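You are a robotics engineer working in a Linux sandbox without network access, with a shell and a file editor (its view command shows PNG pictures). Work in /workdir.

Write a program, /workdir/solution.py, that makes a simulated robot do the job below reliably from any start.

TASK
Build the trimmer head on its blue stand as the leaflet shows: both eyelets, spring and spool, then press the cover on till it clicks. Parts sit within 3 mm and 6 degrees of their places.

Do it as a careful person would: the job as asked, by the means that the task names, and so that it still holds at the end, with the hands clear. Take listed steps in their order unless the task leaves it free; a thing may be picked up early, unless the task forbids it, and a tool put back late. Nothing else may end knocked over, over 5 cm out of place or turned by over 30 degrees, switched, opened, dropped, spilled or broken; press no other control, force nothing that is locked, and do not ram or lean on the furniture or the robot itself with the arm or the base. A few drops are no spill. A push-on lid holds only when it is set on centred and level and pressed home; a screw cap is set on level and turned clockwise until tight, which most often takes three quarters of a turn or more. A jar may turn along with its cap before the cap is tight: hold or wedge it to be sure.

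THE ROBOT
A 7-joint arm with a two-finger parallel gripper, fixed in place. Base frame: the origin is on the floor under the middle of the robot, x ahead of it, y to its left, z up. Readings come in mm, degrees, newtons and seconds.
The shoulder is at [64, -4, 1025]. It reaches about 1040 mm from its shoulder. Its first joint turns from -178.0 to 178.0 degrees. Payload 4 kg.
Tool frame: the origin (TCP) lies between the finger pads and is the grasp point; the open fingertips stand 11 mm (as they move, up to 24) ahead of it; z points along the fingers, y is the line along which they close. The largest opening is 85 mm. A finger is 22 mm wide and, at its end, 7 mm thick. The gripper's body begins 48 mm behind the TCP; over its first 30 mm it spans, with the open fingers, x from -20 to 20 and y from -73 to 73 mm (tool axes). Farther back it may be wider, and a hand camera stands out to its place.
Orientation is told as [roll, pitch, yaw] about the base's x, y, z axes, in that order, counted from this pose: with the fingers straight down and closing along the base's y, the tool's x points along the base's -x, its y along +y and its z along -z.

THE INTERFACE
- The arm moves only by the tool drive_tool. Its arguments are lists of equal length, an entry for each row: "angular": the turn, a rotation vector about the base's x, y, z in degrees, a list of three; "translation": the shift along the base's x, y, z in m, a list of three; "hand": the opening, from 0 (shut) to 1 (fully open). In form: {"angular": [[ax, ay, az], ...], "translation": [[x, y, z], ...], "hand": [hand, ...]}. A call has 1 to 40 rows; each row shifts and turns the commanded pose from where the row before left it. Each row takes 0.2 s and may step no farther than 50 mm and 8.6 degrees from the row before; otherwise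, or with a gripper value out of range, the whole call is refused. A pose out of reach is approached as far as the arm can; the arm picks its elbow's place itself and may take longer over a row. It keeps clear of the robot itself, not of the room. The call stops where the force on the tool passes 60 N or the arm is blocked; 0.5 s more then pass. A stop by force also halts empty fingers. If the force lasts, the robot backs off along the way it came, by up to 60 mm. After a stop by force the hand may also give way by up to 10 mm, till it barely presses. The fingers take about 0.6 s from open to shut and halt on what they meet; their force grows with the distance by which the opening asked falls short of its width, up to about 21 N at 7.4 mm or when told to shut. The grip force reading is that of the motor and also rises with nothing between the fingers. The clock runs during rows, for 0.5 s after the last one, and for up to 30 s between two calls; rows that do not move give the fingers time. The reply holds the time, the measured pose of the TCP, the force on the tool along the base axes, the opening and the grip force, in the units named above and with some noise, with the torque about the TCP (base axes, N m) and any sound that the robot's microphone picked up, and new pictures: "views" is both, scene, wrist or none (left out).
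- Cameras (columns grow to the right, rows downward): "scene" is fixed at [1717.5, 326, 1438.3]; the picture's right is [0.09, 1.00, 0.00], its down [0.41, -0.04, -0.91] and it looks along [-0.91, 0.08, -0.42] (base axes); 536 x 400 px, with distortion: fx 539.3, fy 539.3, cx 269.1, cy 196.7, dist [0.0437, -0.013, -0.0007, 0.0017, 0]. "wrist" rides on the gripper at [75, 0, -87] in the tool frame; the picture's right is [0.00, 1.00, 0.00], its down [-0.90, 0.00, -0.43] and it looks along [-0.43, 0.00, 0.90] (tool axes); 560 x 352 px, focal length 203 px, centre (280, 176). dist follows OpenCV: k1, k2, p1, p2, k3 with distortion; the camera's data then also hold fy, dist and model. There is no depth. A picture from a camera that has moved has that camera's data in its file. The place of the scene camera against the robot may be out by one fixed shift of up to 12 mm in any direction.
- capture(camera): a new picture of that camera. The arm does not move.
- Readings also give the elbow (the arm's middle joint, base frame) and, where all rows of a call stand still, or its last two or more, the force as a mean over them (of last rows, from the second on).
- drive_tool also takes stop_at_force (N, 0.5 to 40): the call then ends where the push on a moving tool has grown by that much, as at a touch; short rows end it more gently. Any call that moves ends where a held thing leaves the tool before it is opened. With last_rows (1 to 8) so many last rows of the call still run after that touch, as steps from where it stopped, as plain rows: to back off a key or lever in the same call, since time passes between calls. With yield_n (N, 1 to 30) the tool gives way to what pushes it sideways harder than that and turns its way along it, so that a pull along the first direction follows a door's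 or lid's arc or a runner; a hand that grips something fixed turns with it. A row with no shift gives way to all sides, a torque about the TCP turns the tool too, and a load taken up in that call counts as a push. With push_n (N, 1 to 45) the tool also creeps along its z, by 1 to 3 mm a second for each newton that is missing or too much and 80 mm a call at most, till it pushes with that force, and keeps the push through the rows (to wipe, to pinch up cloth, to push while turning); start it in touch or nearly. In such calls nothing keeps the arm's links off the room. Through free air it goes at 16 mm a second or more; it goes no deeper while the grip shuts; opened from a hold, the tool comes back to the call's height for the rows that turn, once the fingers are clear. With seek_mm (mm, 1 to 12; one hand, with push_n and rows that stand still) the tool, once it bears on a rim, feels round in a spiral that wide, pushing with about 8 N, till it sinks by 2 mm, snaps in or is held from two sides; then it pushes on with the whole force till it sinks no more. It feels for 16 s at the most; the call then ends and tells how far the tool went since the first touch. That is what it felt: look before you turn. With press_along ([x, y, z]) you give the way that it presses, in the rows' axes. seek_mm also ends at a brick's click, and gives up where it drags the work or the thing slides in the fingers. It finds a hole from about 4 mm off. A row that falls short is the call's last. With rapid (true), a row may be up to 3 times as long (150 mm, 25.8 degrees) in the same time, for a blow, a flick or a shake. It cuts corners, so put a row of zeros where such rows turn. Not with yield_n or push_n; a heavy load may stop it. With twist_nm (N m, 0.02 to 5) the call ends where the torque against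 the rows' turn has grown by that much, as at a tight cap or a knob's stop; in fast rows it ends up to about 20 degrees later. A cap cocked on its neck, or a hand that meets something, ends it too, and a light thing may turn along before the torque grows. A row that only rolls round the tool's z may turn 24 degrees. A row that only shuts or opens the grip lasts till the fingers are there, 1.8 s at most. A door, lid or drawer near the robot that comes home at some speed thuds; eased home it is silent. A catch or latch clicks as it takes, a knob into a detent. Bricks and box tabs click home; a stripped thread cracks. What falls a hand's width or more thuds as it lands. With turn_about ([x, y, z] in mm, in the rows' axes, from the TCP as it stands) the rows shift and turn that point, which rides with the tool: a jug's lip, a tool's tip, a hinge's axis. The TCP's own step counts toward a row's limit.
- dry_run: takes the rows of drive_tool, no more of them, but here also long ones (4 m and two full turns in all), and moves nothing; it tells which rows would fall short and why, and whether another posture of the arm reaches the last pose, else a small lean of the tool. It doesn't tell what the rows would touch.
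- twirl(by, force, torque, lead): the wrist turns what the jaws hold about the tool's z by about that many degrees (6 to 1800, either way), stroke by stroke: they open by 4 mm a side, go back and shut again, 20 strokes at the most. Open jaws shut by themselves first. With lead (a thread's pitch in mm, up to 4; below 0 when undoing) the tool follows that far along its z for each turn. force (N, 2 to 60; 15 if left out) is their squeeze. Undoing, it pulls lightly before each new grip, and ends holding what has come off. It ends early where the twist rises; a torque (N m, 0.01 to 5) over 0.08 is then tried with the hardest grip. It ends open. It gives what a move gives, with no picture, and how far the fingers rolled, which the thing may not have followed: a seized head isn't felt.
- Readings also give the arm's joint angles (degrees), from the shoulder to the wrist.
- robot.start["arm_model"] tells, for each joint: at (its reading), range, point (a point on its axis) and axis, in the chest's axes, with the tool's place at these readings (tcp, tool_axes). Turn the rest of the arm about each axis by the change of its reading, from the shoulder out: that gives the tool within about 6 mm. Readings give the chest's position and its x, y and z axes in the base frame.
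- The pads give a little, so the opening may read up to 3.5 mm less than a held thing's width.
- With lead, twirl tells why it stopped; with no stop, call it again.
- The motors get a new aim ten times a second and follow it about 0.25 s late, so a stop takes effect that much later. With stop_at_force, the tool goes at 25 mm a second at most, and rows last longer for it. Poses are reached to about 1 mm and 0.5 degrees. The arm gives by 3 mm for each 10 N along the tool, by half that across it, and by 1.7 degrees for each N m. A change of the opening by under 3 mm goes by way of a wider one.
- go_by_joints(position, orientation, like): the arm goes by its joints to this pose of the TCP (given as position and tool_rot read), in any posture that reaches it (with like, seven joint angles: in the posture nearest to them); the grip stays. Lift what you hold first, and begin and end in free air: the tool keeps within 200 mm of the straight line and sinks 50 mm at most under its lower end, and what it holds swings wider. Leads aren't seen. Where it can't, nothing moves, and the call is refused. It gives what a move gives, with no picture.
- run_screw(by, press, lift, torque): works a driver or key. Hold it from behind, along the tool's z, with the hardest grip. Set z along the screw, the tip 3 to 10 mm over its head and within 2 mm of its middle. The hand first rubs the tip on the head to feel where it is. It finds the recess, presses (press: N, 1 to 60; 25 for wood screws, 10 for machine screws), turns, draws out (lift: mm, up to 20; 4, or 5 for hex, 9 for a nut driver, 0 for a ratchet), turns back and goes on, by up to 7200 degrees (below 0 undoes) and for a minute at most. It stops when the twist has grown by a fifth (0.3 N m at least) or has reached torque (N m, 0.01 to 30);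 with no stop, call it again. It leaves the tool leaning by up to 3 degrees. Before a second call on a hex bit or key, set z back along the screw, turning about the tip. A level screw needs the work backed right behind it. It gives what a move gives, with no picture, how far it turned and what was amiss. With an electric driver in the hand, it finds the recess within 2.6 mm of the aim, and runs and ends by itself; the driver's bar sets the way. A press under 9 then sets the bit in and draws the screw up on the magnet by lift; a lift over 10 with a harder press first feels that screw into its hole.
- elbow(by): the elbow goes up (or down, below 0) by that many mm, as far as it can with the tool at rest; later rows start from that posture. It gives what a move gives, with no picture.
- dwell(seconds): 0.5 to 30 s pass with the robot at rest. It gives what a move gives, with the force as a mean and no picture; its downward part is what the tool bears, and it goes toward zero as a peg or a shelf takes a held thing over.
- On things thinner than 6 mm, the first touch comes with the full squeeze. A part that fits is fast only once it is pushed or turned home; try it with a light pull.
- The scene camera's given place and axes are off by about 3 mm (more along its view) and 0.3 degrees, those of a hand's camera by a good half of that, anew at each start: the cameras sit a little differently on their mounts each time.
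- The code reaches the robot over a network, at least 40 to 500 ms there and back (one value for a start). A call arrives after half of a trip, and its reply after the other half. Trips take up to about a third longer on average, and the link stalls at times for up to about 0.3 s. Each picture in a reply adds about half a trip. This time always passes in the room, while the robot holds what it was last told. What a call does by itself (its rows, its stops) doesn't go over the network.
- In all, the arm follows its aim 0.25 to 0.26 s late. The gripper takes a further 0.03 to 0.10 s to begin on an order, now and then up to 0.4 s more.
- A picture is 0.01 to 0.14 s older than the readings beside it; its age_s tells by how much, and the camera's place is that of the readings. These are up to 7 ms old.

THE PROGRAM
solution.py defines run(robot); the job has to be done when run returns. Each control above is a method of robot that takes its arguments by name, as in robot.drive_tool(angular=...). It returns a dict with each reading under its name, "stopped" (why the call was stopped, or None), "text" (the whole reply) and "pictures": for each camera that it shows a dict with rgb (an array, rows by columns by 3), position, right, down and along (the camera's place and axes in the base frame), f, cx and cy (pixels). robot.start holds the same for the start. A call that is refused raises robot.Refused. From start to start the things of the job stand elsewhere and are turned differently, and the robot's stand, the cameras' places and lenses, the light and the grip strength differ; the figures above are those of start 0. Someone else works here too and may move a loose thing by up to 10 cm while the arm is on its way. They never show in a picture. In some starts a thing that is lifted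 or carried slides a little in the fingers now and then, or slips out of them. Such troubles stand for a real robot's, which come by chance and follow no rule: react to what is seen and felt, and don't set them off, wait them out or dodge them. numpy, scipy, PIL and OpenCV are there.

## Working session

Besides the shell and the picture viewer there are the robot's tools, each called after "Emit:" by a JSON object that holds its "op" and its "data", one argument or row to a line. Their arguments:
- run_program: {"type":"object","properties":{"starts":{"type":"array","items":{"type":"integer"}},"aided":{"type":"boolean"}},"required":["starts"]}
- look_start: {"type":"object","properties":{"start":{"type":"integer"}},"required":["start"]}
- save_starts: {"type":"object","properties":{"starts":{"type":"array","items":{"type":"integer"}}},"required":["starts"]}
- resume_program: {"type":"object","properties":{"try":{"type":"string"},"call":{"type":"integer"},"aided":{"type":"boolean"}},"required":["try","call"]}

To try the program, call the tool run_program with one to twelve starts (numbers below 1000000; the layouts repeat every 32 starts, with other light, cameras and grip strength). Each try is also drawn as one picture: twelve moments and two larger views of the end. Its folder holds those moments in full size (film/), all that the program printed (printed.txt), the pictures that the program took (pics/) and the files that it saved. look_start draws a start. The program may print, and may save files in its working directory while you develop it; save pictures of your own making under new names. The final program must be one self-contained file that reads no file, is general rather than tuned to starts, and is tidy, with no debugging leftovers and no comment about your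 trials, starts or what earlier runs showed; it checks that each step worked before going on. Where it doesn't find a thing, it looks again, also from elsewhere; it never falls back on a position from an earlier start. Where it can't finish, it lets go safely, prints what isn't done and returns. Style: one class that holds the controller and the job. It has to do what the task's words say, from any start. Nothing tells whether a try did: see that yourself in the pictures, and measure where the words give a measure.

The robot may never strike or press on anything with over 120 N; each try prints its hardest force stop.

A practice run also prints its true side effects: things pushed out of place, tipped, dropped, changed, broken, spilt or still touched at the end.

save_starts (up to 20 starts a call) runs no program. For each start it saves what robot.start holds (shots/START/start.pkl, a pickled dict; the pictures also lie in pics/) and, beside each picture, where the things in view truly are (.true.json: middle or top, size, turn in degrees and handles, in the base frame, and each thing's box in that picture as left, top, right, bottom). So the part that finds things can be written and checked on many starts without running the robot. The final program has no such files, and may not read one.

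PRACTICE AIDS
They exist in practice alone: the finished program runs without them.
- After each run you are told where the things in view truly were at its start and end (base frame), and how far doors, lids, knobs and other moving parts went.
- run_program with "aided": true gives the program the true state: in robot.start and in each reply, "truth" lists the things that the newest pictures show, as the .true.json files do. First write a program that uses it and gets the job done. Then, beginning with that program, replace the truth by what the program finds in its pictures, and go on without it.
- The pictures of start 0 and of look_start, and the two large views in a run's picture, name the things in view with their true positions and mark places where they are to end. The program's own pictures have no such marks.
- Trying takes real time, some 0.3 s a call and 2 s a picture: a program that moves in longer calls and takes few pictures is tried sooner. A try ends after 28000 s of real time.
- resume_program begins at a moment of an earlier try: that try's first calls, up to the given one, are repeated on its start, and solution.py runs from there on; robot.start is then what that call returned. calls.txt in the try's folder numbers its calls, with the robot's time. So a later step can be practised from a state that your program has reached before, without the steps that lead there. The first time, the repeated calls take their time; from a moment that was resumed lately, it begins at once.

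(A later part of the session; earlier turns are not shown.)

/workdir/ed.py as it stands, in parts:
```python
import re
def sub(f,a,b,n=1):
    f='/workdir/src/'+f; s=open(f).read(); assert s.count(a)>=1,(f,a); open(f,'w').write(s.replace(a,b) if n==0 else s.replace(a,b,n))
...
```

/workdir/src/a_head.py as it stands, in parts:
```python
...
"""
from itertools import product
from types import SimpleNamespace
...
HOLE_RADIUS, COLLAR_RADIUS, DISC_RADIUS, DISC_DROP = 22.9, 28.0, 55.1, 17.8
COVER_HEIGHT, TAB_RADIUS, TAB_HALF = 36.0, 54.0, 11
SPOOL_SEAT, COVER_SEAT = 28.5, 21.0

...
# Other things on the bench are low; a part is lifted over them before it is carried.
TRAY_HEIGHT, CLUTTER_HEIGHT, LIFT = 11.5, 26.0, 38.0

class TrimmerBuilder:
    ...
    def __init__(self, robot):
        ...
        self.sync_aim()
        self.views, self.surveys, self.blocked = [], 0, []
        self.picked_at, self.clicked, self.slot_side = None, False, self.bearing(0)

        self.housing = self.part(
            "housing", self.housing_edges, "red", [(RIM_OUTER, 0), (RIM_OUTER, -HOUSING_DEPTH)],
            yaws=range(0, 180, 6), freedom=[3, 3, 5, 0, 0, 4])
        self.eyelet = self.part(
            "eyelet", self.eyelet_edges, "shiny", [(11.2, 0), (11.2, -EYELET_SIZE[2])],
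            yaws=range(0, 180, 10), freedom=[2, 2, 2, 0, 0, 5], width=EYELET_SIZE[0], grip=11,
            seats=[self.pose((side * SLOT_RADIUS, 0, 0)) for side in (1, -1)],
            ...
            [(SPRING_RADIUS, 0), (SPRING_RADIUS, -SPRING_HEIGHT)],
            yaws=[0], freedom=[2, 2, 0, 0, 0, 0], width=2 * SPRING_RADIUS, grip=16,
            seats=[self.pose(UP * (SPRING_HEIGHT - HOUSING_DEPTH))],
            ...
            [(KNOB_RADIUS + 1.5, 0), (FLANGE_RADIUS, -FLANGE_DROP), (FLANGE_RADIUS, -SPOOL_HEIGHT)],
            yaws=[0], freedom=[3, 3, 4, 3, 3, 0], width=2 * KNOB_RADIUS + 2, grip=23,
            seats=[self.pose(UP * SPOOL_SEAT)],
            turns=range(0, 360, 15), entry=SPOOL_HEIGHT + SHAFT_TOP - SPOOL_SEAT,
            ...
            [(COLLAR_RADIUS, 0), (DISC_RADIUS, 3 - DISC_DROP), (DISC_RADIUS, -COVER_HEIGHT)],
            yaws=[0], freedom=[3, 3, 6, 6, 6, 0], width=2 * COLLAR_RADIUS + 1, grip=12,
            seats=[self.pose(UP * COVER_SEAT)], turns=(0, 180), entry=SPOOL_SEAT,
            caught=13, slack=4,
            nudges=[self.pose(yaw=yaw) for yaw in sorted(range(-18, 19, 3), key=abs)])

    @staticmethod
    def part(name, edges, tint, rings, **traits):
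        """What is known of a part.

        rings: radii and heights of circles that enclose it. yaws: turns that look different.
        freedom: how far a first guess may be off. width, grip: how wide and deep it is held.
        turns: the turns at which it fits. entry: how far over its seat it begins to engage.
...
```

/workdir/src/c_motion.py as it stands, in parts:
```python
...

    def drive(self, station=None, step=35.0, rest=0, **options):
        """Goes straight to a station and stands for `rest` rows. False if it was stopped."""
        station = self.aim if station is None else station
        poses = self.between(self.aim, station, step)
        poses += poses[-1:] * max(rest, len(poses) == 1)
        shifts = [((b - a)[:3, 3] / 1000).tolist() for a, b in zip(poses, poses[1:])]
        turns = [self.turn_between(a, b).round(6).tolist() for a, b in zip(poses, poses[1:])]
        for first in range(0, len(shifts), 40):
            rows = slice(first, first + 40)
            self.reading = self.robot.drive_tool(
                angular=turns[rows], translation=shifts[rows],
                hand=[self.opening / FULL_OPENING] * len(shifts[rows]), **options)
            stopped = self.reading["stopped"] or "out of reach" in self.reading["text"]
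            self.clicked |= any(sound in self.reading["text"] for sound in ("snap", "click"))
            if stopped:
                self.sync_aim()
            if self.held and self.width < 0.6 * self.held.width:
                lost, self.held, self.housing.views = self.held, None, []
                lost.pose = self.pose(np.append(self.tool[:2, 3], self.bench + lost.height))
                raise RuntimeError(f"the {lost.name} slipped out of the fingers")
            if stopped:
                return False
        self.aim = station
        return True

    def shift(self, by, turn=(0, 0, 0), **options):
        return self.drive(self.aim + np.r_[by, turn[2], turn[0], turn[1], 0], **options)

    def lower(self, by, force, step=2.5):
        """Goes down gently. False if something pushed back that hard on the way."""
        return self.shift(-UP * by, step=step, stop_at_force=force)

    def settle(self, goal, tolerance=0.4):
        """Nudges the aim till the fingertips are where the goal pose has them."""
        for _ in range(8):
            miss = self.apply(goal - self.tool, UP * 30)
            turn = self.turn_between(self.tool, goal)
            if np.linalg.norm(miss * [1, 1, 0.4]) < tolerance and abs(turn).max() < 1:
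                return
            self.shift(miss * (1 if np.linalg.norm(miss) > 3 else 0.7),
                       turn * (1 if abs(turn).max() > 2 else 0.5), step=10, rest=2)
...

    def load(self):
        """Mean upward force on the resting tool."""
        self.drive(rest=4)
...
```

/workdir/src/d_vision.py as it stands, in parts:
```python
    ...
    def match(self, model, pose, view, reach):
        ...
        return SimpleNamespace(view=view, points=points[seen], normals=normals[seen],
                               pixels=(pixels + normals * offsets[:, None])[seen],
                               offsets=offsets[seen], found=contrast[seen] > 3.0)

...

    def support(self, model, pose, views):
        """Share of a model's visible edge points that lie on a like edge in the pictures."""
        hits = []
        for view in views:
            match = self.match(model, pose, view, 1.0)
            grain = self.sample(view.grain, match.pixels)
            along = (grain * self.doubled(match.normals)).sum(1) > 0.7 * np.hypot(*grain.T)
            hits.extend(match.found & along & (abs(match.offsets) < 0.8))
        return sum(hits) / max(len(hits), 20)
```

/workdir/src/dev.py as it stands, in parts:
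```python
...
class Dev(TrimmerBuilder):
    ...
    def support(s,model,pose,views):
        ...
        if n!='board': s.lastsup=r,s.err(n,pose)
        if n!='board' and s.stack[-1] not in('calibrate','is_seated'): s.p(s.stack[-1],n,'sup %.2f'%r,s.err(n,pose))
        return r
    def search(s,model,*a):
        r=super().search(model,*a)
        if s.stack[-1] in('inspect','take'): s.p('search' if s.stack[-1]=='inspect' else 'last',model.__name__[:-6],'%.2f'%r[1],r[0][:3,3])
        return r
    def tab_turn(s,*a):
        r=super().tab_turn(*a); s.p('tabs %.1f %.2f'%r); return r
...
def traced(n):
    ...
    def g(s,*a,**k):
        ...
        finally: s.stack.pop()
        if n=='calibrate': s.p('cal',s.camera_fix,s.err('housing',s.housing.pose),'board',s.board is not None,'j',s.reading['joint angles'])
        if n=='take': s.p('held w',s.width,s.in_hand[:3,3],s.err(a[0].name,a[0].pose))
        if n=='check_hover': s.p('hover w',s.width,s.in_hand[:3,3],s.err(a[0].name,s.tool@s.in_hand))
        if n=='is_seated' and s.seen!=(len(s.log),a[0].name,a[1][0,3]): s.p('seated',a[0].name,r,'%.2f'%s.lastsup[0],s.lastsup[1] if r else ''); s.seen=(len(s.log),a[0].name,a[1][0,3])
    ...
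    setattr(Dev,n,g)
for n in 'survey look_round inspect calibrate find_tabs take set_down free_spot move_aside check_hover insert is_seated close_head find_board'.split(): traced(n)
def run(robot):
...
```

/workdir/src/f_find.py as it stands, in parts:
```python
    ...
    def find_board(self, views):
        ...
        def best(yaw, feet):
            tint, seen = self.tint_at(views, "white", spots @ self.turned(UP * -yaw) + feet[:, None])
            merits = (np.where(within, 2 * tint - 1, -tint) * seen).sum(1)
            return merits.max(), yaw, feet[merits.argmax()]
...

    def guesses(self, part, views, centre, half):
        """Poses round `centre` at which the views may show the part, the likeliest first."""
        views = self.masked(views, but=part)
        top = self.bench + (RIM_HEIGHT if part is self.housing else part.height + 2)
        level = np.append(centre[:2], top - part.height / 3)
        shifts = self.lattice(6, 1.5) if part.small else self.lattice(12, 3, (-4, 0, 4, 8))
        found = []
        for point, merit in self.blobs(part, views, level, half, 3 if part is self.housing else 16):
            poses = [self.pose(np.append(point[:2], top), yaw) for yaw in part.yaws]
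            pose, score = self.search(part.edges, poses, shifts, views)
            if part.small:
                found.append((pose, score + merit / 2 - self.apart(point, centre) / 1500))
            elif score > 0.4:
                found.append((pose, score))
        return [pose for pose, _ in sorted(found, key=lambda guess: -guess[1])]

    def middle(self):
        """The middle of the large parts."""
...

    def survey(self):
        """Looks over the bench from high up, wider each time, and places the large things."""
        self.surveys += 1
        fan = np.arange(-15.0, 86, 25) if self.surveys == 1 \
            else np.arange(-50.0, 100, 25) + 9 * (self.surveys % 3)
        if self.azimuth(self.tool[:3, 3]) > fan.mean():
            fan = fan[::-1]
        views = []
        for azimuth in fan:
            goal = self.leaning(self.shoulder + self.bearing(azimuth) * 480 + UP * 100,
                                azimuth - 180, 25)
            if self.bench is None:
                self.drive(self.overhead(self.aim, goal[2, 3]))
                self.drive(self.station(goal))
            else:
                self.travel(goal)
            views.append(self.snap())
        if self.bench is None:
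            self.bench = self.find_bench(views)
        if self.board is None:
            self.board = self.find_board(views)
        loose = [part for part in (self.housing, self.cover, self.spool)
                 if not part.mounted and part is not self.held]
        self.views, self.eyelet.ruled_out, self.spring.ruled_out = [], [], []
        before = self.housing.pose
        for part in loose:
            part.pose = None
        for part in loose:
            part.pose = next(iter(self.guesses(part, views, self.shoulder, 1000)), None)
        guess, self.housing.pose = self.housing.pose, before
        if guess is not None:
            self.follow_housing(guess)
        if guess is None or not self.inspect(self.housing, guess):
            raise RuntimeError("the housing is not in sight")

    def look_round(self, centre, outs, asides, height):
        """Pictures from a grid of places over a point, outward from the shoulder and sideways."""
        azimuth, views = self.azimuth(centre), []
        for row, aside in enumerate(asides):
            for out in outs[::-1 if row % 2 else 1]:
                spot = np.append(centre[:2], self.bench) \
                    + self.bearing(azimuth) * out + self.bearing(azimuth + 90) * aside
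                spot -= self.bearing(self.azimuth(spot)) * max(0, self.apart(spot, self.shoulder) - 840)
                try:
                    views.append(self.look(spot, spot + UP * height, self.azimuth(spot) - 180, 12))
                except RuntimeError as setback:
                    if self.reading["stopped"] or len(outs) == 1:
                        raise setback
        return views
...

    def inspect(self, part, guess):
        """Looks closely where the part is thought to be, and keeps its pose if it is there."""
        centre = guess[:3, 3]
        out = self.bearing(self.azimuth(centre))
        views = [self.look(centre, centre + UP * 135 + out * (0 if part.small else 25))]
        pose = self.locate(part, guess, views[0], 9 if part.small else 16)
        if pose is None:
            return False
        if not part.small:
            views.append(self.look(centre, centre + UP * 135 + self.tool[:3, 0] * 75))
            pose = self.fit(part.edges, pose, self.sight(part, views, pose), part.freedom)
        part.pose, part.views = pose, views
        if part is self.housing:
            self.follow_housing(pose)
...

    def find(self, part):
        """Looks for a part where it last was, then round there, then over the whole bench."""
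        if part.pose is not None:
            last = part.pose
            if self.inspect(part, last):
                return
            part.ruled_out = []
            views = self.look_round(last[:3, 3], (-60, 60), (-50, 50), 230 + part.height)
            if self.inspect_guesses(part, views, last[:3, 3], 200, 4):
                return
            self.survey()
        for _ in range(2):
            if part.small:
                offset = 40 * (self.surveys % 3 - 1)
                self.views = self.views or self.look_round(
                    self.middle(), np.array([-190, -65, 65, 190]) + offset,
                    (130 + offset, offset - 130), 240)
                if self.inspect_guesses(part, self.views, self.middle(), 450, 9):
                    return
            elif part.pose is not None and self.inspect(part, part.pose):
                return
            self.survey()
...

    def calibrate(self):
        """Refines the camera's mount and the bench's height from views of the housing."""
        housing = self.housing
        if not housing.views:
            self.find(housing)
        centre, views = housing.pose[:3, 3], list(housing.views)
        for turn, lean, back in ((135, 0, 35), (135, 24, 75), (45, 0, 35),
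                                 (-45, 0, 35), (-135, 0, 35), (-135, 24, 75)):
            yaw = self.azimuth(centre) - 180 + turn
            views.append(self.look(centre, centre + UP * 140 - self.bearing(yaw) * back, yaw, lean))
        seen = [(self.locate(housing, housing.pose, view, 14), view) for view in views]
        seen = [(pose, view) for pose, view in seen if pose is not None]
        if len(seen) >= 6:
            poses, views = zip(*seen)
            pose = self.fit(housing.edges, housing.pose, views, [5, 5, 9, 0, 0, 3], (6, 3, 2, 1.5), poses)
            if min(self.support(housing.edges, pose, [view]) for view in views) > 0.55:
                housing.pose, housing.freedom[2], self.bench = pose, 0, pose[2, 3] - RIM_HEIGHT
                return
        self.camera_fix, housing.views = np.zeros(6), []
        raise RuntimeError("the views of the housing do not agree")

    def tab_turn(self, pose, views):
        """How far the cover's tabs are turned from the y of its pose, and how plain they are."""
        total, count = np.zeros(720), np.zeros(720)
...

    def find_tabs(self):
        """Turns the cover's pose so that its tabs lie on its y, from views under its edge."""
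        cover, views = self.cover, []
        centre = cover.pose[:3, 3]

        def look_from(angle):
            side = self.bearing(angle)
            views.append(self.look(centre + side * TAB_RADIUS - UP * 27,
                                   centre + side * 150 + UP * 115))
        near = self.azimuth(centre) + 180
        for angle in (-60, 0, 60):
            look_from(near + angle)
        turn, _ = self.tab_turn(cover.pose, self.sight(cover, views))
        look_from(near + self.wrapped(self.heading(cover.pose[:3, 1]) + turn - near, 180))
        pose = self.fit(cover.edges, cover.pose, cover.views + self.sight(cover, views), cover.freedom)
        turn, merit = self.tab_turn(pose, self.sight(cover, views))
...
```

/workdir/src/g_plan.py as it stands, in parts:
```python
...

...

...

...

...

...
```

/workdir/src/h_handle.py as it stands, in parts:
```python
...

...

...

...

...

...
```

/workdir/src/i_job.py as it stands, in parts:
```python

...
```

```bash
cd /workdir && rm -rf old/src3 && cp -r src old/src3 && cat > e1.py <<'E'
from ed import *
# ---- head
sub('a_head.py','''        self.views, self.surveys, self.blocked = [], 0, []
        self.picked_at, self.clicked, self.slot_side = None, False, self.bearing(0)
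''','''        self.far_views, self.near_views, self.surveys, self.blocked = [], [], 0, []
        self.picked_at, self.latched, self.slot_side = None, False, self.bearing(0)
''')
sub('a_head.py','yaws=range(0, 180, 6), freedom=[3, 3, 5, 0, 0, 4])','stances=[self.pose(yaw=yaw) for yaw in sorted(range(-90, 90, 6), key=abs)],\n            freedom=[3, 3, 5, 0, 0, 4])')
sub('a_head.py','yaws=range(0, 180, 10), freedom=[2, 2, 2, 0, 0, 5], width','stances=[self.pose(yaw=yaw) for yaw in range(0, 180, 10)],\n            freedom=[2, 2, 2, 0, 0, 5], width')
sub('a_head.py','yaws=[0], freedom=[2, 2, 0, 0, 0, 0], width','stances=[self.pose()], freedom=[2, 2, 0, 0, 0, 0], width')
sub('a_head.py','''yaws=[0], freedom=[3, 3, 4, 3, 3, 0], width=2 * KNOB_RADIUS + 2, grip=23,
            seats''','''stances=self.leans(FLANGE_DROP), freedom=[3, 3, 4, 5, 5, 0],
            width=2 * KNOB_RADIUS + 2, grip=23, seats''')
sub('a_head.py','''yaws=[0], freedom=[3, 3, 6, 6, 6, 0], width=2 * COLLAR_RADIUS + 1, grip=12,
            seats=[self.pose(UP * COVER_SEAT)], turns=(0, 180), entry=SPOOL_SEAT,
            caught=13, slack=4,
            nudges=[self.pose(yaw=yaw) for yaw in sorted(range(-18, 19, 3), key=abs)])''','''stances=self.leans(DISC_DROP), freedom=[3, 3, 6, 6, 6, 0],
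            width=2 * COLLAR_RADIUS + 1, grip=14, seats=[self.pose(UP * COVER_SEAT)],
            turns=(0, 180), entry=SPOOL_SEAT, caught=13, slack=4,
            nudges=[self.pose(yaw=yaw) for yaw in (0, 0, 3, -3)]
            + [self.pose(self.bearing(way) * 1.5) for way in (0, 180, 90, 270)])''')
sub('a_head.py','''        rings: radii and heights of circles that enclose it. yaws: turns that look different.
''','''        rings: radii and heights of circles that enclose it. stances: poses that look different.
''')
sub('a_head.py','CLUTTER_HEIGHT, LIFT = 11.5, 26.0, 38.0','CLUTTER_HEIGHT, LIFT, HOVER = 11.5, 26.0, 38.0, 24.0')
# ---- geometry
sub('b_geom.py','''    @staticmethod
    def apply(''','''    @classmethod
    def swung(cls, pivot, turn):
        """The motion that turns things about a point."""
        return cls.pose(pivot, axes=cls.turned(turn)) @ cls.pose(-pivot)

    @classmethod
    def leans(cls, drop):
        """Poses that lean every way about a point that far below the origin, upright first."""
        return [cls.swung(-UP * drop, cls.bearing(360 * way / count) * lean)
                for lean, count in ((0, 1), (8, 6), (16, 12), (24, 16), (32, 16))
                for way in range(count)]

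    @staticmethod
    def apply(''')
# ---- motion
meth('c_motion.py','drive','''
    def drive(self, station=None, step=35.0, rest=0, **options):
        """Goes straight to a station and stands for `rest` rows. False if it was stopped."""
        station = self.aim if station is None else station
        poses = self.between(self.aim, station, step)
        poses += poses[-1:] * max(rest, len(poses) == 1)
        shifts = [((b - a)[:3, 3] / 1000).tolist() for a, b in zip(poses, poses[1:])]
        turns = [self.turn_between(a, b).round(6).tolist() for a, b in zip(poses, poses[1:])]
        for first in range(0, len(shifts), 40):
            rows = slice(first, first + 40)
            self.reading = self.robot.drive_tool(
                angular=turns[rows], translation=shifts[rows],
                hand=[self.opening / FULL_OPENING] * len(shifts[rows]), **options)
            self.listen()
            stopped = self.reading["stopped"] or "out of reach" in self.reading["text"]
            if self.held and self.width < 0.6 * self.held.width:
                self.lose_part()
            if stopped:
                self.sync_aim()
                return False
        self.aim = station
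        return True

    def listen(self):
        """Follows the cover's latch by its sounds: it snaps home and pops off."""
        for sound in re.findall(r"\\b(snap|click|pop)\\b", self.reading["text"]):
            self.latched = self.spool.mounted and sound != "pop"

    def lose_part(self):
        """Notes where the held part has fallen and opens the empty fingers."""
        part, self.held, self.housing.views = self.held, None, []
        part.pose = self.resting(part, self.tool[:3, 3])
        self.sync_aim()
        self.set_opening(FULL_OPENING)
        raise RuntimeError(f"the {part.name} slipped out of the fingers")
''')
sub('a_head.py','from itertools','import re\nfrom itertools')
sub('c_motion.py','''            if np.linalg.norm(miss * [1, 1, 0.4]) < tolerance and abs(turn).max() < 1:
                return
''','''            if np.linalg.norm(miss * [1, 1, 0.4]) < tolerance and abs(turn).max() < 1 \\
                    or np.linalg.norm(self.reading["ft_force"]) > 7:
                return
''')
sub('c_motion.py','''till the fingertips are where the goal pose has them."""''','''till the fingertips are where the goal pose has them, or touch."""''')
s=open('src/c_motion.py').read(); s=s[:s.index('\n    def load(')]; open('src/c_motion.py','w').write(s)
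# ---- vision
meth('d_vision.py','support','''
    def support(self, model, pose, views):
        """How well the edges in the pictures run along a model's, from -1 to 1."""
        scores = []
        for view in views:
            _, pixels, normals = self.outline(model, pose, view)
            along = (self.sample(view.grain, pixels) * self.doubled(normals)).sum(1)
            scores.extend(along[self.in_clear(view, pixels)])
        return sum(scores) / max(len(scores), 30)

    def recognise(self, part, poses, shifts, views):
        """Fits the part from the likeliest of these poses and shifts. None if it is not there."""
        rough = sorted((self.search(part.edges, [pose], shifts, views) for pose in poses),
                       key=lambda guess: -guess[1])
        fits = [self.fit(part.edges, pose, views, part.freedom) for pose, _ in rough[:3]]
        scores = [self.support(part.edges, pose, views) for pose in fits]
        return fits[np.argmax(scores)] if max(scores) > (0.63 if part.small else 0.55) else None
''')
sub('d_vision.py','''                               pixels=(pixels + normals * offsets[:, None])[seen],
                               offsets=offsets[seen], found=contrast[seen] > 3.0)''','''                               pixels=(pixels + normals * offsets[:, None])[seen],
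                               found=contrast[seen] > 3.0)''')
# ---- find
meth('f_find.py','masked','''
    def masked(self, views, large_parts=True):
        """The views without the leaflet and, if so asked, without the large parts."""
        bodies = [self.hull(part, part.pose) for part in (self.housing, self.spool, self.cover)
                  if large_parts and part.pose is not None and part is not self.held]
        if self.board is not None:
            bodies.append(self.apply(self.board, [
                (side * BOARD_HALF, y, z) for side in (1, -1)
                for y, z in ((0, 0), (BOARD_DEPTH, 0), (BOARD_LEAN, BOARD_HEIGHT))]))
        for body in bodies:
            views = [self.without(view, body) for view in views]
        return views

    def resting(self, part, point):
        """About the pose that a part has where it stands at a point or has fallen there."""
        top = self.bench + part.height + 2
        if part is self.housing:
            top = self.bench + RIM_HEIGHT
        elif not part.small and self.housing.pose is not None \\
                and self.apart(point, self.housing.pose[:3, 3]) < 50:
            top = self.bench + RIM_HEIGHT + part.seats[0][2, 3] + 13
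        return self.pose(np.append(point[:2], top))

    @staticmethod
    def rises(part, most):
        """The heights to try round a guess; a part that stands flat has but one."""
        return range(-most, most + 1, 4) if part.freedom[2] > 2 else [0]
''')
meth('f_find.py','guesses','''
    def guesses(self, part, views, centre, half):
        """Poses round `centre` at which the views may show the part, the likeliest first."""
        views = self.masked(views, large_parts=part.small)
        level = np.append(centre[:2], self.resting(part, self.shoulder)[2, 3] - part.height / 3)
        shifts = self.lattice(6, 1.5) if part.small else self.lattice(15, 3, self.rises(part, 8))
        upright = [stance for stance in part.stances if stance[2, 2] > 0.999]
        found = []
        for point, merit in self.blobs(part, views, level, half, 3 if part is self.housing else 16):
            poses = [self.resting(part, point) @ stance for stance in upright]
            pose, score = self.search(part.edges, poses, shifts, views)
            if part.small:
                found.append((pose, score + merit / 2 - self.apart(point, centre) / 1500))
            elif score + merit / 4 > 0.4:
                found.append((pose, score + merit / 4))
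        return [pose for pose, _ in sorted(found, key=lambda guess: -guess[1])]
''')
meth('f_find.py','survey','''
    def survey(self):
        """Looks over the bench from high up, wider each time, and places the large things."""
        self.surveys += 1
        fan = np.arange(-15.0, 86, 25) if self.surveys == 1 \\
            else np.arange(-50.0, 100, 25) + 9 * (self.surveys % 3)
        if self.azimuth(self.tool[:3, 3]) > fan.mean():
            fan = fan[::-1]
        self.far_views, self.near_views = [], []
        self.eyelet.ruled_out, self.spring.ruled_out = [], []
        for azimuth in fan:
            goal = self.leaning(self.shoulder + self.bearing(azimuth) * 480 + UP * 100,
                                azimuth - 180, 25)
            if self.bench is None:
                self.drive(self.overhead(self.aim, goal[2, 3]))
                self.drive(self.station(goal))
            else:
                self.travel(goal)
            self.far_views.append(self.snap())
        if self.bench is None:
            self.bench = self.find_bench(self.far_views)
        if self.board is None:
            self.board = self.find_board(self.far_views)
        for part in (self.housing, self.spool, self.cover):
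            self.place(part, self.far_views, self.shoulder, 1000)
        if self.housing.pose is None:
            raise RuntimeError("the housing is not in sight")

    def place(self, part, views, centre, half):
        """Takes the best guess as a large part's pose, if it is far from the one known."""
        guesses = [] if part.mounted else self.guesses(part, views, centre, half)
        if part is self.housing and self.cover.pose is not None and part.pose is not None \\
                and self.apart(self.cover.pose[:3, 3], part.pose[:3, 3]) < 50:
            return
        if guesses and (part is not self.housing or part.pose is None
                        or self.support(part.edges, part.pose, views) < 0.4):
            self.keep(part, guesses[0], [])
''')
meth('f_find.py','look_round','''
    def look_round(self, centre, outs, asides, height):
        """Pictures from a grid of places over a point, outward from the shoulder and sideways."""
        azimuth, views = self.azimuth(centre), []
        for row, aside in enumerate(asides):
            for out in outs[::-1 if row % 2 else 1]:
                spot = np.append(centre[:2], self.bench) \\
                    + self.bearing(azimuth) * out + self.bearing(azimuth + 90) * aside
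                way = self.azimuth(spot)
                spot -= self.bearing(way) * max(0, self.apart(spot, self.shoulder) - 840)
                views += self.look(spot, spot + UP * height, way - 180, 12)
        return views
''')
meth('f_find.py','locate','''
    def locate(self, part, guess, views, half):
        """The part's pose in close views, up to `half` from a guess. None if it is not there."""
        upright = self.pose(guess[:3, 3], self.heading(guess[:3, 0]))
        shifts = self.lattice(half, 1 if part.small else 2, self.rises(part, 16))
        return self.recognise(part, [upright @ stance for stance in part.stances], shifts,
                              self.sight(part, views, guess))
''')
meth('f_find.py','inspect','''
    def inspect(self, part, guess):
        """Looks closely where the part is thought to be, and keeps its pose if it is there."""
        centre = guess[:3, 3]
        out = self.bearing(self.azimuth(centre))
        views = self.look(centre, centre + UP * 135 + out * (0 if part.small else 25))
        if views and not part.small:
            views += self.look(centre, centre + UP * 135 + self.tool[:3, 0] * 75)
        pose = self.locate(part, guess, views, 9 if part.small else 16) if views else None
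        if pose is not None:
            self.keep(part, pose, views)
        return pose is not None
''')
meth('f_find.py','follow_housing','''
    def keep(self, part, pose, views):
        """Notes a pose. The housing's slots, which look alike, are told apart by their side."""
        if part is self.housing:
            pose = pose @ self.pose(yaw=0 if pose[:3, 0] @ self.slot_side > 0 else 180)
            self.slot_side = pose[:3, 0]
            if self.spool.mounted:
                self.spool.pose = pose @ self.spool.seats[0]
        part.pose, part.views = pose, views
''')
meth('f_find.py','find','''
    def find(self, part):
        """Looks for a part where it last was, then round there, then over the whole bench."""
        if part.pose is not None:
            if self.inspect(part, part.pose):
                return
            last, part.ruled_out, self.near_views = part.pose[:3, 3], [], []
            views = self.look_round(last, (-60, 60), (-50, 50), 230 + part.height)
            if views and self.inspect_guesses(part, views, last, 200, 4):
                return
        if part.small:
            part.pose, offset = None, 40 * (self.surveys % 3 - 1)
            self.near_views = self.near_views or self.look_round(
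                self.middle(), np.array([-190, -65, 65, 190]) + offset,
                (130 + offset, offset - 130), 240)
            if self.inspect_guesses(part, self.near_views, self.middle(), 450, 9):
                return
        elif self.inspect_guesses(part, self.far_views, self.shoulder, 1000, 3):
            return
        raise RuntimeError(f"the {part.name} is not in sight")
''')
meth('f_find.py','calibrate','''
    def calibrate(self):
        """Refines the camera's mount and the bench's height from views of the housing."""
        housing = self.housing
        self.find(housing)
        centre, views = housing.pose[:3, 3], list(housing.views)
        for turn, lean, back in ((135, 0, 35), (135, 24, 75), (45, 0, 35),
                                 (-45, 0, 35), (-135, 0, 35), (-135, 24, 75)):
            yaw = self.azimuth(centre) - 180 + turn
            views += self.look(centre, centre + UP * 140 - self.bearing(yaw) * back, yaw, lean)
        shifts = self.lattice(14, 2, self.rises(housing, 8))
        seen = [(self.recognise(housing, [housing.pose], shifts, [view]), view) for view in views]
        seen = [(pose, view) for pose, view in seen if pose is not None]
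        if len(seen) >= 6:
            poses, views = zip(*seen)
            pose = self.fit(housing.edges, housing.pose, views, [5, 5, 9, 0, 0, 3],
                            (6, 3, 2, 1.5), poses)
            if min(self.support(housing.edges, pose, [view]) for view in views) > 0.55:
                housing.pose, housing.freedom[2], self.bench = pose, 0, pose[2, 3] - RIM_HEIGHT
                return
        self.camera_fix = np.zeros(6)
        raise RuntimeError("the views of the housing do not agree")
''')
meth('f_find.py','find_tabs','''
    def find_tabs(self):
        """Turns the cover's pose so that its tabs lie on its y, from views under its edge."""
        cover = self.cover
        centre = cover.pose[:3, 3]

        def look_from(angle):
            side = self.bearing(angle)
            return self.sight(cover, self.look(self.apply(cover.pose, -UP * 27) + side * TAB_RADIUS,
                                               centre + side * 150 + UP * 115))
        near = self.azimuth(centre) + 180
        views = [view for angle in (-60, 0, 60) for view in look_from(near + angle)]
        turn, _ = self.tab_turn(cover.pose, views)
        views += look_from(near + self.wrapped(self.heading(cover.pose[:3, 1]) + turn - near, 180))
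        pose = self.fit(cover.edges, cover.pose, cover.views + views, cover.freedom)
        turn, merit = self.tab_turn(pose, views)
        if merit < 0.25:
            raise RuntimeError("the cover's tabs are not in sight")
        cover.pose = pose @ self.pose(yaw=turn)
''')
sub('f_find.py','''            tint, seen = self.tint_at(views, "white", spots @ self.turned(UP * -yaw) + feet[:, None])
''','''            points = spots @ self.turned(UP * -yaw) + feet[:, None]
            tint, seen = self.tint_at(views, "white", points)
''')
# ---- plan
sub('g_plan.py','''        return (self.bearing(self.heading(wrist)) * np.cos(slope) + UP * np.sin(slope)) @ tool[:3, :3]''','''        way = self.bearing(self.heading(wrist)) * np.cos(slope) + UP * np.sin(slope)
        return way @ tool[:3, :3]''')
meth('g_plan.py','travel','''
    def travel(self, goal):
        """Goes up, across and down to a tool pose, and feels its way where it comes low."""
        self.sync_aim()
        end = self.station(goal)
        wanted = min(15, self.room(self.tool) - 2, self.room(goal) - 2)
        level = min(max(self.aim[2], end[2]), self.bench + 230)
        best = None, -np.inf
        for height in level + np.array([0, 20, 45, 75, 110, 150, 200]):
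            route = [self.aim, self.overhead(self.aim, height), self.overhead(end, height),
                     self.overhead(end, min(height, self.bench + 135)), end]
            room = min(self.room(pose) for leg in zip(route, route[1:])
                       for pose in self.between(*leg, 10))
            if room > best[1] + 1:
                best = route, room
            if room >= wanted:
                break
        for station in best[0][1:]:
            guard = {"stop_at_force": 8} if best[1] < 5 or station is end else {}
            if abs(station - self.aim).max() > 0.01 and not self.drive(station, **guard):
                raise RuntimeError("the arm was stopped on its way")
''')
sub('g_plan.py','''"""Takes a picture of `target` from `eye`, or as near to there as the hand can go."""''','''"""A picture of `target` from as near to `eye` as the hand can go; a list of one or none."""''')
sub('g_plan.py','''                return self.snap()
        raise RuntimeError("the camera cannot get there")''','''                return [self.snap()]
        return []''')
# ---- handle
sub('h_handle.py','''        turns = range(15, 360, 30) if part is self.cover else range(0, 360, 15)  # the collar's flats
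''','''        turns = COLLAR_FLATS if part is self.cover else range(0, 360, 15)
''')
sub('a_head.py','''COVER_HEIGHT, TAB_RADIUS, TAB_HALF = 36.0, 54.0, 11
''','''COVER_HEIGHT, TAB_RADIUS, TAB_HALF, COLLAR_FLATS = 36.0, 54.0, 11, range(15, 360, 30)
''')
sub('h_handle.py','self.raised(tool, part.entry + 14)','self.raised(tool, part.entry + HOVER)')
sub('h_handle.py','''            part.pose = next(iter(self.guesses(part, views, self.middle(), 400)), part.pose)
''','''            self.place(part, views, self.middle(), 400)
''')
sub('h_handle.py','''            return 3 * cv2.distanceTransform(np.uint8(flat).reshape(side, side), cv2.DIST_L2, 3).ravel()
''','''            flat = np.uint8(flat).reshape(side, side)
            return 3 * cv2.distanceTransform(flat, cv2.DIST_L2, 3).ravel()
''')
sub('h_handle.py','''                merits -= np.maximum(0, part.radius + 65 - self.apart(points, part.pose[:3, 3])) / 3
''','''                gaps = self.apart(points, part.pose[:3, 3]) - part.radius
                merits -= np.maximum(0, 65 - gaps) / 3
''')
sub('h_handle.py','flat_radius([self.look(spot, spot + UP * 170)])[best]','flat_radius(self.look(spot, spot + UP * 170))[best]')
meth('h_handle.py','check_hover','''
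    def check_grip(self, part):
        """Takes a picture and measures how a large part sits in the fingers, as it may slide."""
        view = self.snap(with_load=True)
        if not part.small:
            pads = UP * self.tip_reach(self.width)
            poses = [self.tool @ self.swung(pads, [0, swing, 0]) @ self.in_hand
                     for swing in range(-16, 17, 4)]
            pose = self.recognise(part, poses, self.lattice(6, 1.5, range(-12, 5, 2)), [view])
            if pose is None:
                raise RuntimeError(f"the {part.name} sits askew in the fingers")
            self.in_hand = np.linalg.inv(self.tool) @ pose
        return self.without(view, self.hull(part, self.tool @ self.in_hand))

    def check_housing(self, view):
        """Sees that the housing is where it was; where the load hides it, from a step back."""
        def in_place(view):
            views = self.sight(self.housing, [view])
            return self.support(self.housing.edges, self.housing.pose, views) > 0.4

        if in_place(view):
            return
        over, back = self.tool, self.tool @ self.pose((-55, 0, 0))
        back[2, 3] = over[2, 3]
        if self.reachable(back) and self.room(back) > 3:
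            self.travel(back)
            if in_place(self.snap()):
                self.travel(over)
                return
        self.housing.views = []
        raise RuntimeError("the housing is not where it was")
''')
meth('h_handle.py','insert','''
    def insert(self, part, seat):
        """Carries the held part over its seat and lowers it in, trying anew where it sticks."""
        def goal(rise, nudge=np.eye(4)):
            return self.raised(self.housing.pose @ seat @ nudge, rise) @ np.linalg.inv(self.in_hand)

        def gap():
            return (self.tool @ self.in_hand - self.housing.pose @ seat)[2, 3]

        seat, _ = self.plan_seat(part, seat, self.in_hand)
        if seat is None:
            raise RuntimeError("the housing is out of the hand's reach")
        self.travel(goal(part.entry + HOVER))
        self.check_housing(self.check_grip(part))
        rise = part.entry + (3 if part.small else 6)
        for nudge in part.nudges:
            self.settle(goal(rise, nudge), 0.3 if part is self.eyelet else 0.6)
            if self.lower(gap() + 10, 4, step=1.5 if part is self.eyelet else 2.5):
                break
            if 1 < gap() < part.caught:
                self.lower(gap() + 9, 10, step=2)
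            if gap() >= part.slack and not part.small:
                self.check_grip(part)
            if gap() < part.slack or self.latched:
                return
            rise = min(part.entry + 9, gap()) + (3 if part.small else 6)
            self.shift(UP * (rise - gap()), step=5)
        self.shift(UP * (part.entry + HOVER - gap()), step=10)
        self.housing.views = []
        raise RuntimeError(f"the {part.name} does not go in")
''')
open('src/i_job.py','w').write('''
    # --------------------------------------------------------------- the job

    def is_seated(self, part, seat):
        """Whether pictures of the housing, newer than the last handling, show the part there."""
        if not self.housing.views:
            self.find(self.housing)
        target, views = self.housing.pose @ seat, self.housing.views
        pose = self.fit(part.edges, target, views, [1.5, 1.5, 3, 3, 3, 3 * (part is self.eyelet)])
        off = np.linalg.inv(target) @ pose
        return self.support(part.edges, pose, views) > 0.48 \\
            and np.linalg.norm(off[:3, 3]) < 3.5 and self.tilt(off[:3, 2]) < 5

    def is_on_housing(self, part):
        """Whether a large part was last known to lie on the housing, and so hides it."""
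        return not part.small and part.pose is not None and self.housing.pose is not None \\
            and self.apart(part.pose[:3, 3], self.housing.pose[:3, 3]) < 50

    def fetch(self, part, seat):
        """Finds the part and takes it so that it can be mounted."""
        for _ in range(4):
            self.find(part)
            if part is self.cover:
                self.find_tabs()
            grip = self.plan_grip(part, seat)
            if grip.mounts:
                self.take(part, grip)
                return
            self.move_aside(part, grip)
        raise RuntimeError(f"the {part.name} cannot be held rightly")

    def mount(self, part):
        """Fills each seat of this kind of part, and sees that it is filled."""
        for seat in part.seats:
            if not self.is_seated(part, seat):
                self.fetch(part, seat)
                self.insert(part, seat)
                self.release()
                if not self.is_seated(part, seat):
                    raise RuntimeError(f"the {part.name} is not on its seat")
            if part.small and self.is_on_seat(part, seat):
                part.pose = None
        if not all(self.is_seated(part, seat) for seat in part.seats):
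            raise RuntimeError(f"one {part.name} has left its seat")
        part.mounted = True
        if part is self.spool:
            part.pose = self.housing.pose @ part.seats[0]

    def is_on_seat(self, part, seat):
        """Whether the part's last known place is this seat."""
        return part.pose is not None \\
            and self.apart(part.pose[:3, 3], (self.housing.pose @ seat)[:3, 3]) < 10

    def close_head(self):
        """Sets the cover on, presses it till it has clicked, and tries it with a light pull."""
        cover = self.cover
        if not self.latched:
            if not self.housing.views and not self.is_on_housing(cover):
                self.find(self.housing)
            self.fetch(cover, cover.seats[0])
            self.insert(cover, cover.seats[0])
            for force in (12, 20, 30, 40):
                self.lower(force + 6, force, step=2)
                if self.latched:
                    self.shift(UP * 7, step=1, stop_at_force=2.5)
                if self.latched:
                    break
            self.release()
        if not self.latched:
            raise RuntimeError("the cover does not click home")
        self.find(cover)
        height = cover.pose[2, 3] - self.housing.pose[2, 3]
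        if height > COVER_SEAT + 3 or height < COVER_SEAT - 6 or self.tilt(cover.pose[:3, 2]) > 4:
            self.latched = False
            raise RuntimeError("the cover is not level on its seat")

    def let_go(self):
        """Puts what is held back where it came from or, failing that, down where the hand is."""
        for way in (lambda: self.set_down(self.picked_at), self.put_down):
            try:
                if self.held:
                    way()
            except (RuntimeError, self.robot.Refused) as setback:
                print(f"While putting the part down, {setback}.")

    def attempt(self, step, *details):
        """Does a step; after a setback, looks over the bench and begins it anew."""
        for setbacks in range(8):
            try:
                if setbacks or not self.surveys:
                    self.survey()
                step(*details)
                return True
            except (RuntimeError, ValueError, self.robot.Refused) as setback:
                print(f"Setback: {setback}.")
                self.let_go()
        return False

    def build(self):
        steps = [("measuring the housing", self.calibrate),
                 ("eyelets", self.mount, self.eyelet),
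                 ("spring", self.mount, self.spring),
                 ("spool", self.mount, self.spool),
                 ("cover", self.close_head)]
        while steps and self.attempt(*steps[0][1:]):
            print(f"Done: {steps.pop(0)[0]}.")
        if steps:
            print(f"Not done: {', '.join(step[0] for step in steps)}.")
        self.drive(self.overhead(self.aim, self.aim[2] + 60))
''')
meth('h_handle.py','set_down','''
    def put_down(self):
        """Lowers the held part till it stands on something, and lets go."""
        self.lower(self.aim[2] - self.bench, 3, step=2)
        self.release()

    def set_down(self, goal):
        """Stands the held part down with the tool at about this pose."""
        self.travel(self.raised(goal, LIFT))
        self.put_down()
''')
sub('f_find.py','''        guesses = [] if part.mounted else self.guesses(part, views, centre, half)
        if part is self.housing and self.cover.pose is not None and part.pose is not None \\
                and self.apart(self.cover.pose[:3, 3], part.pose[:3, 3]) < 50:
            return
        if guesses and (part is not self.housing or part.pose is None
                        or self.support(part.edges, part.pose, views) < 0.4):
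            self.keep(part, guesses[0], [])
''','''        if part.mounted or part is self.housing and self.is_on_housing(self.cover):
            return
        guesses = self.guesses(part, views, centre, half)
        if guesses and (part.pose is None or self.support(part.edges, part.pose, views) < 0.5):
            self.keep(part, guesses[0], [])
''')
sub('f_find.py','''"""Takes the best guess as a large part's pose, if it is far from the one known."""''','''"""Takes the best guess as a large part's pose, unless the views bear out the known one."""''')
sub('dev.py','move_aside check_hover insert','move_aside check_grip check_housing insert')
sub('dev.py',"if n=='check_hover'","if n=='check_grip'")
sub('dev.py',"""        if n!='board' and s.stack[-1] not in('calibrate','is_seated'): s.p(s.stack[-1],n,'sup %.2f'%r,s.err(n,pose))
        return r
    def search(s,model,*a):
        r=super().search(model,*a)
        if s.stack[-1] in('inspect','take'): s.p('search' if s.stack[-1]=='inspect' else 'last',model.__name__[:-6],'%.2f'%r[1],r[0][:3,3])
        return r
""","""        if s.stack[-1]=='recognise': s.rec.append((r,n,pose))
        elif n=='board' or s.stack[-1]=='calibrate': s.mins.append(round(float(r),2))
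        elif s.stack[-1]!='is_seated': s.p(s.stack[-1],n,'sup %.2f'%r,s.err(n,pose))
        return r
    mins=[]
    def recognise(s,*a):
        s.rec=[]; s.stack.append('recognise')
        try: r=super().recognise(*a)
        finally: s.stack.pop()
        x,n,pose=max(s.rec,key=lambda q:q[0])
        if s.stack[-1]!='calibrate': s.p(s.stack[-1],n,'sup %.2f'%x,s.err(n,pose))
        return r
    def search(s,model,*a):
        r=super().search(model,*a)
        if s.stack[-1] in('take',): s.p('last',model.__name__[:-6],'%.2f'%r[1],r[0][:3,3])
        return r
    def keep(s,part,pose,views):
        if not views: s.p('placed',part.name,s.err(part.name,pose))
        super().keep(part,pose,views)
""")
sub('dev.py',"'board',s.board is not None,'j',s.reading['joint angles'])","'board',s.board is not None,s.mins); s.mins.clear()")
E
python e1.py && ./build.sh src/dev.py && python -c "import ast;ast.parse(open('solution.py').read())" && awk 'length>100{print FILENAME": "FNR}' src/[a-k]_*.py; grep -n "self.views\|clicked\|yaws\|follow_housing\|but=" src/[a-k]_*.py
```

```text
src/i_job.py:55:        """Sets the cover on, presses it till it has clicked, and tries it with a light pull."""
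```

```bash
cd /workdir && cat > e2.py <<'E'
from ed import *
sub('f_find.py','''        for part in (self.housing, self.spool, self.cover):
            self.place(part, self.far_views''','''        for part in (self.cover, self.spool, self.housing):
            self.place(part, self.far_views''')
sub('h_handle.py','''        self.shift(UP * (part.entry + HOVER - gap()), step=10)
        self.housing.views = []''','''        self.housing.views = []''')
sub('h_handle.py','''        self.travel(self.raised(goal, LIFT))
        self.put_down()''','''        if self.apart(self.aim[:3], self.housing.pose[:3, 3]) < 70:
            self.drive(self.overhead(self.aim, self.housing.pose[2, 3] + 95), step=15)
        self.travel(self.raised(goal, LIFT))
        self.put_down()''')
E
python e2.py && ./build.sh src/dev.py && cat > t6.py <<'E'
from off import *
for run in ('014_start7','014_start37','014_start8','014_start41','013_start6','013_start2'):
    b=mk(3); L=load(b,f'runs/{run}/log.pkl'); V=[l['v'] for l in L[:5]]
    b.bench=b.find_bench(V); S=b.support; o=[]
    b.support=lambda *a:(o.append(S(*a)),o[-1])[1]
    b.board=b.find_board(V); b.support=S
    T={t['name']:t for l in L[:5] for t in l['truth']}
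    s=''
    for p,n in((b.cover,'head cover'),(b.spool,'line spool'),(b.housing,'trimmer head stand')):
        t=time.time(); g=b.guesses(p,V,b.shoulder,1000)
        s+=' %s n%d err %.0f sup %.2f (%.1fs)'%(p.name,len(g),b.apart(g[0][:3,3],np.array(T[n]['centre'])),b.support(p.edges,g[0],V),time.time()-t)
    print(run,'board %.2f'%o[-1],s)
E
python t6.py
```

```text
014_start7 board 0.95  cover n1 err 2 sup 0.83 (0.4s) spool n5 err 2 sup 0.76 (0.7s) housing n1 err 1 sup 0.55 (8.3s)
014_start37 board 0.97  cover n1 err 2 sup 0.82 (0.5s) spool n1 err 2 sup 0.74 (0.8s) housing n1 err 1 sup 0.66 (4.7s)
014_start8 board 0.97  cover n2 err 4 sup 0.90 (0.5s) spool n2 err 3 sup 0.67 (0.6s) housing n1 err 3 sup 0.59 (5.0s)
014_start41 board 0.95  cover n2 err 4 sup 0.86 (0.4s) spool n1 err 3 sup 0.71 (0.8s) housing n1 err 2 sup 0.71 (4.1s)
013_start6 board 0.96  cover n3 err 2 sup 0.82 (0.5s) spool n3 err 2 sup 0.72 (0.6s) housing n1 err 5 sup 0.70 (3.6s)Traceback (most recent call last):
  File "/workdir/t6.py", line 3, in <module>
    b=mk(3); L=load(b,f'runs/{run}/log.pkl'); V=[l['v'] for l in L[:5]]
               ~~~~^^^^^^^^^^^^^^^^^^^^^^^^^
  File "/workdir/off.py", line 8, in load
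    L=pickle.load(open(f,'rb'))
                  ~~~~^^^^^^^^
FileNotFoundError: [Errno 2] No such file or directory: 'runs/013_start2/log.pkl'
```

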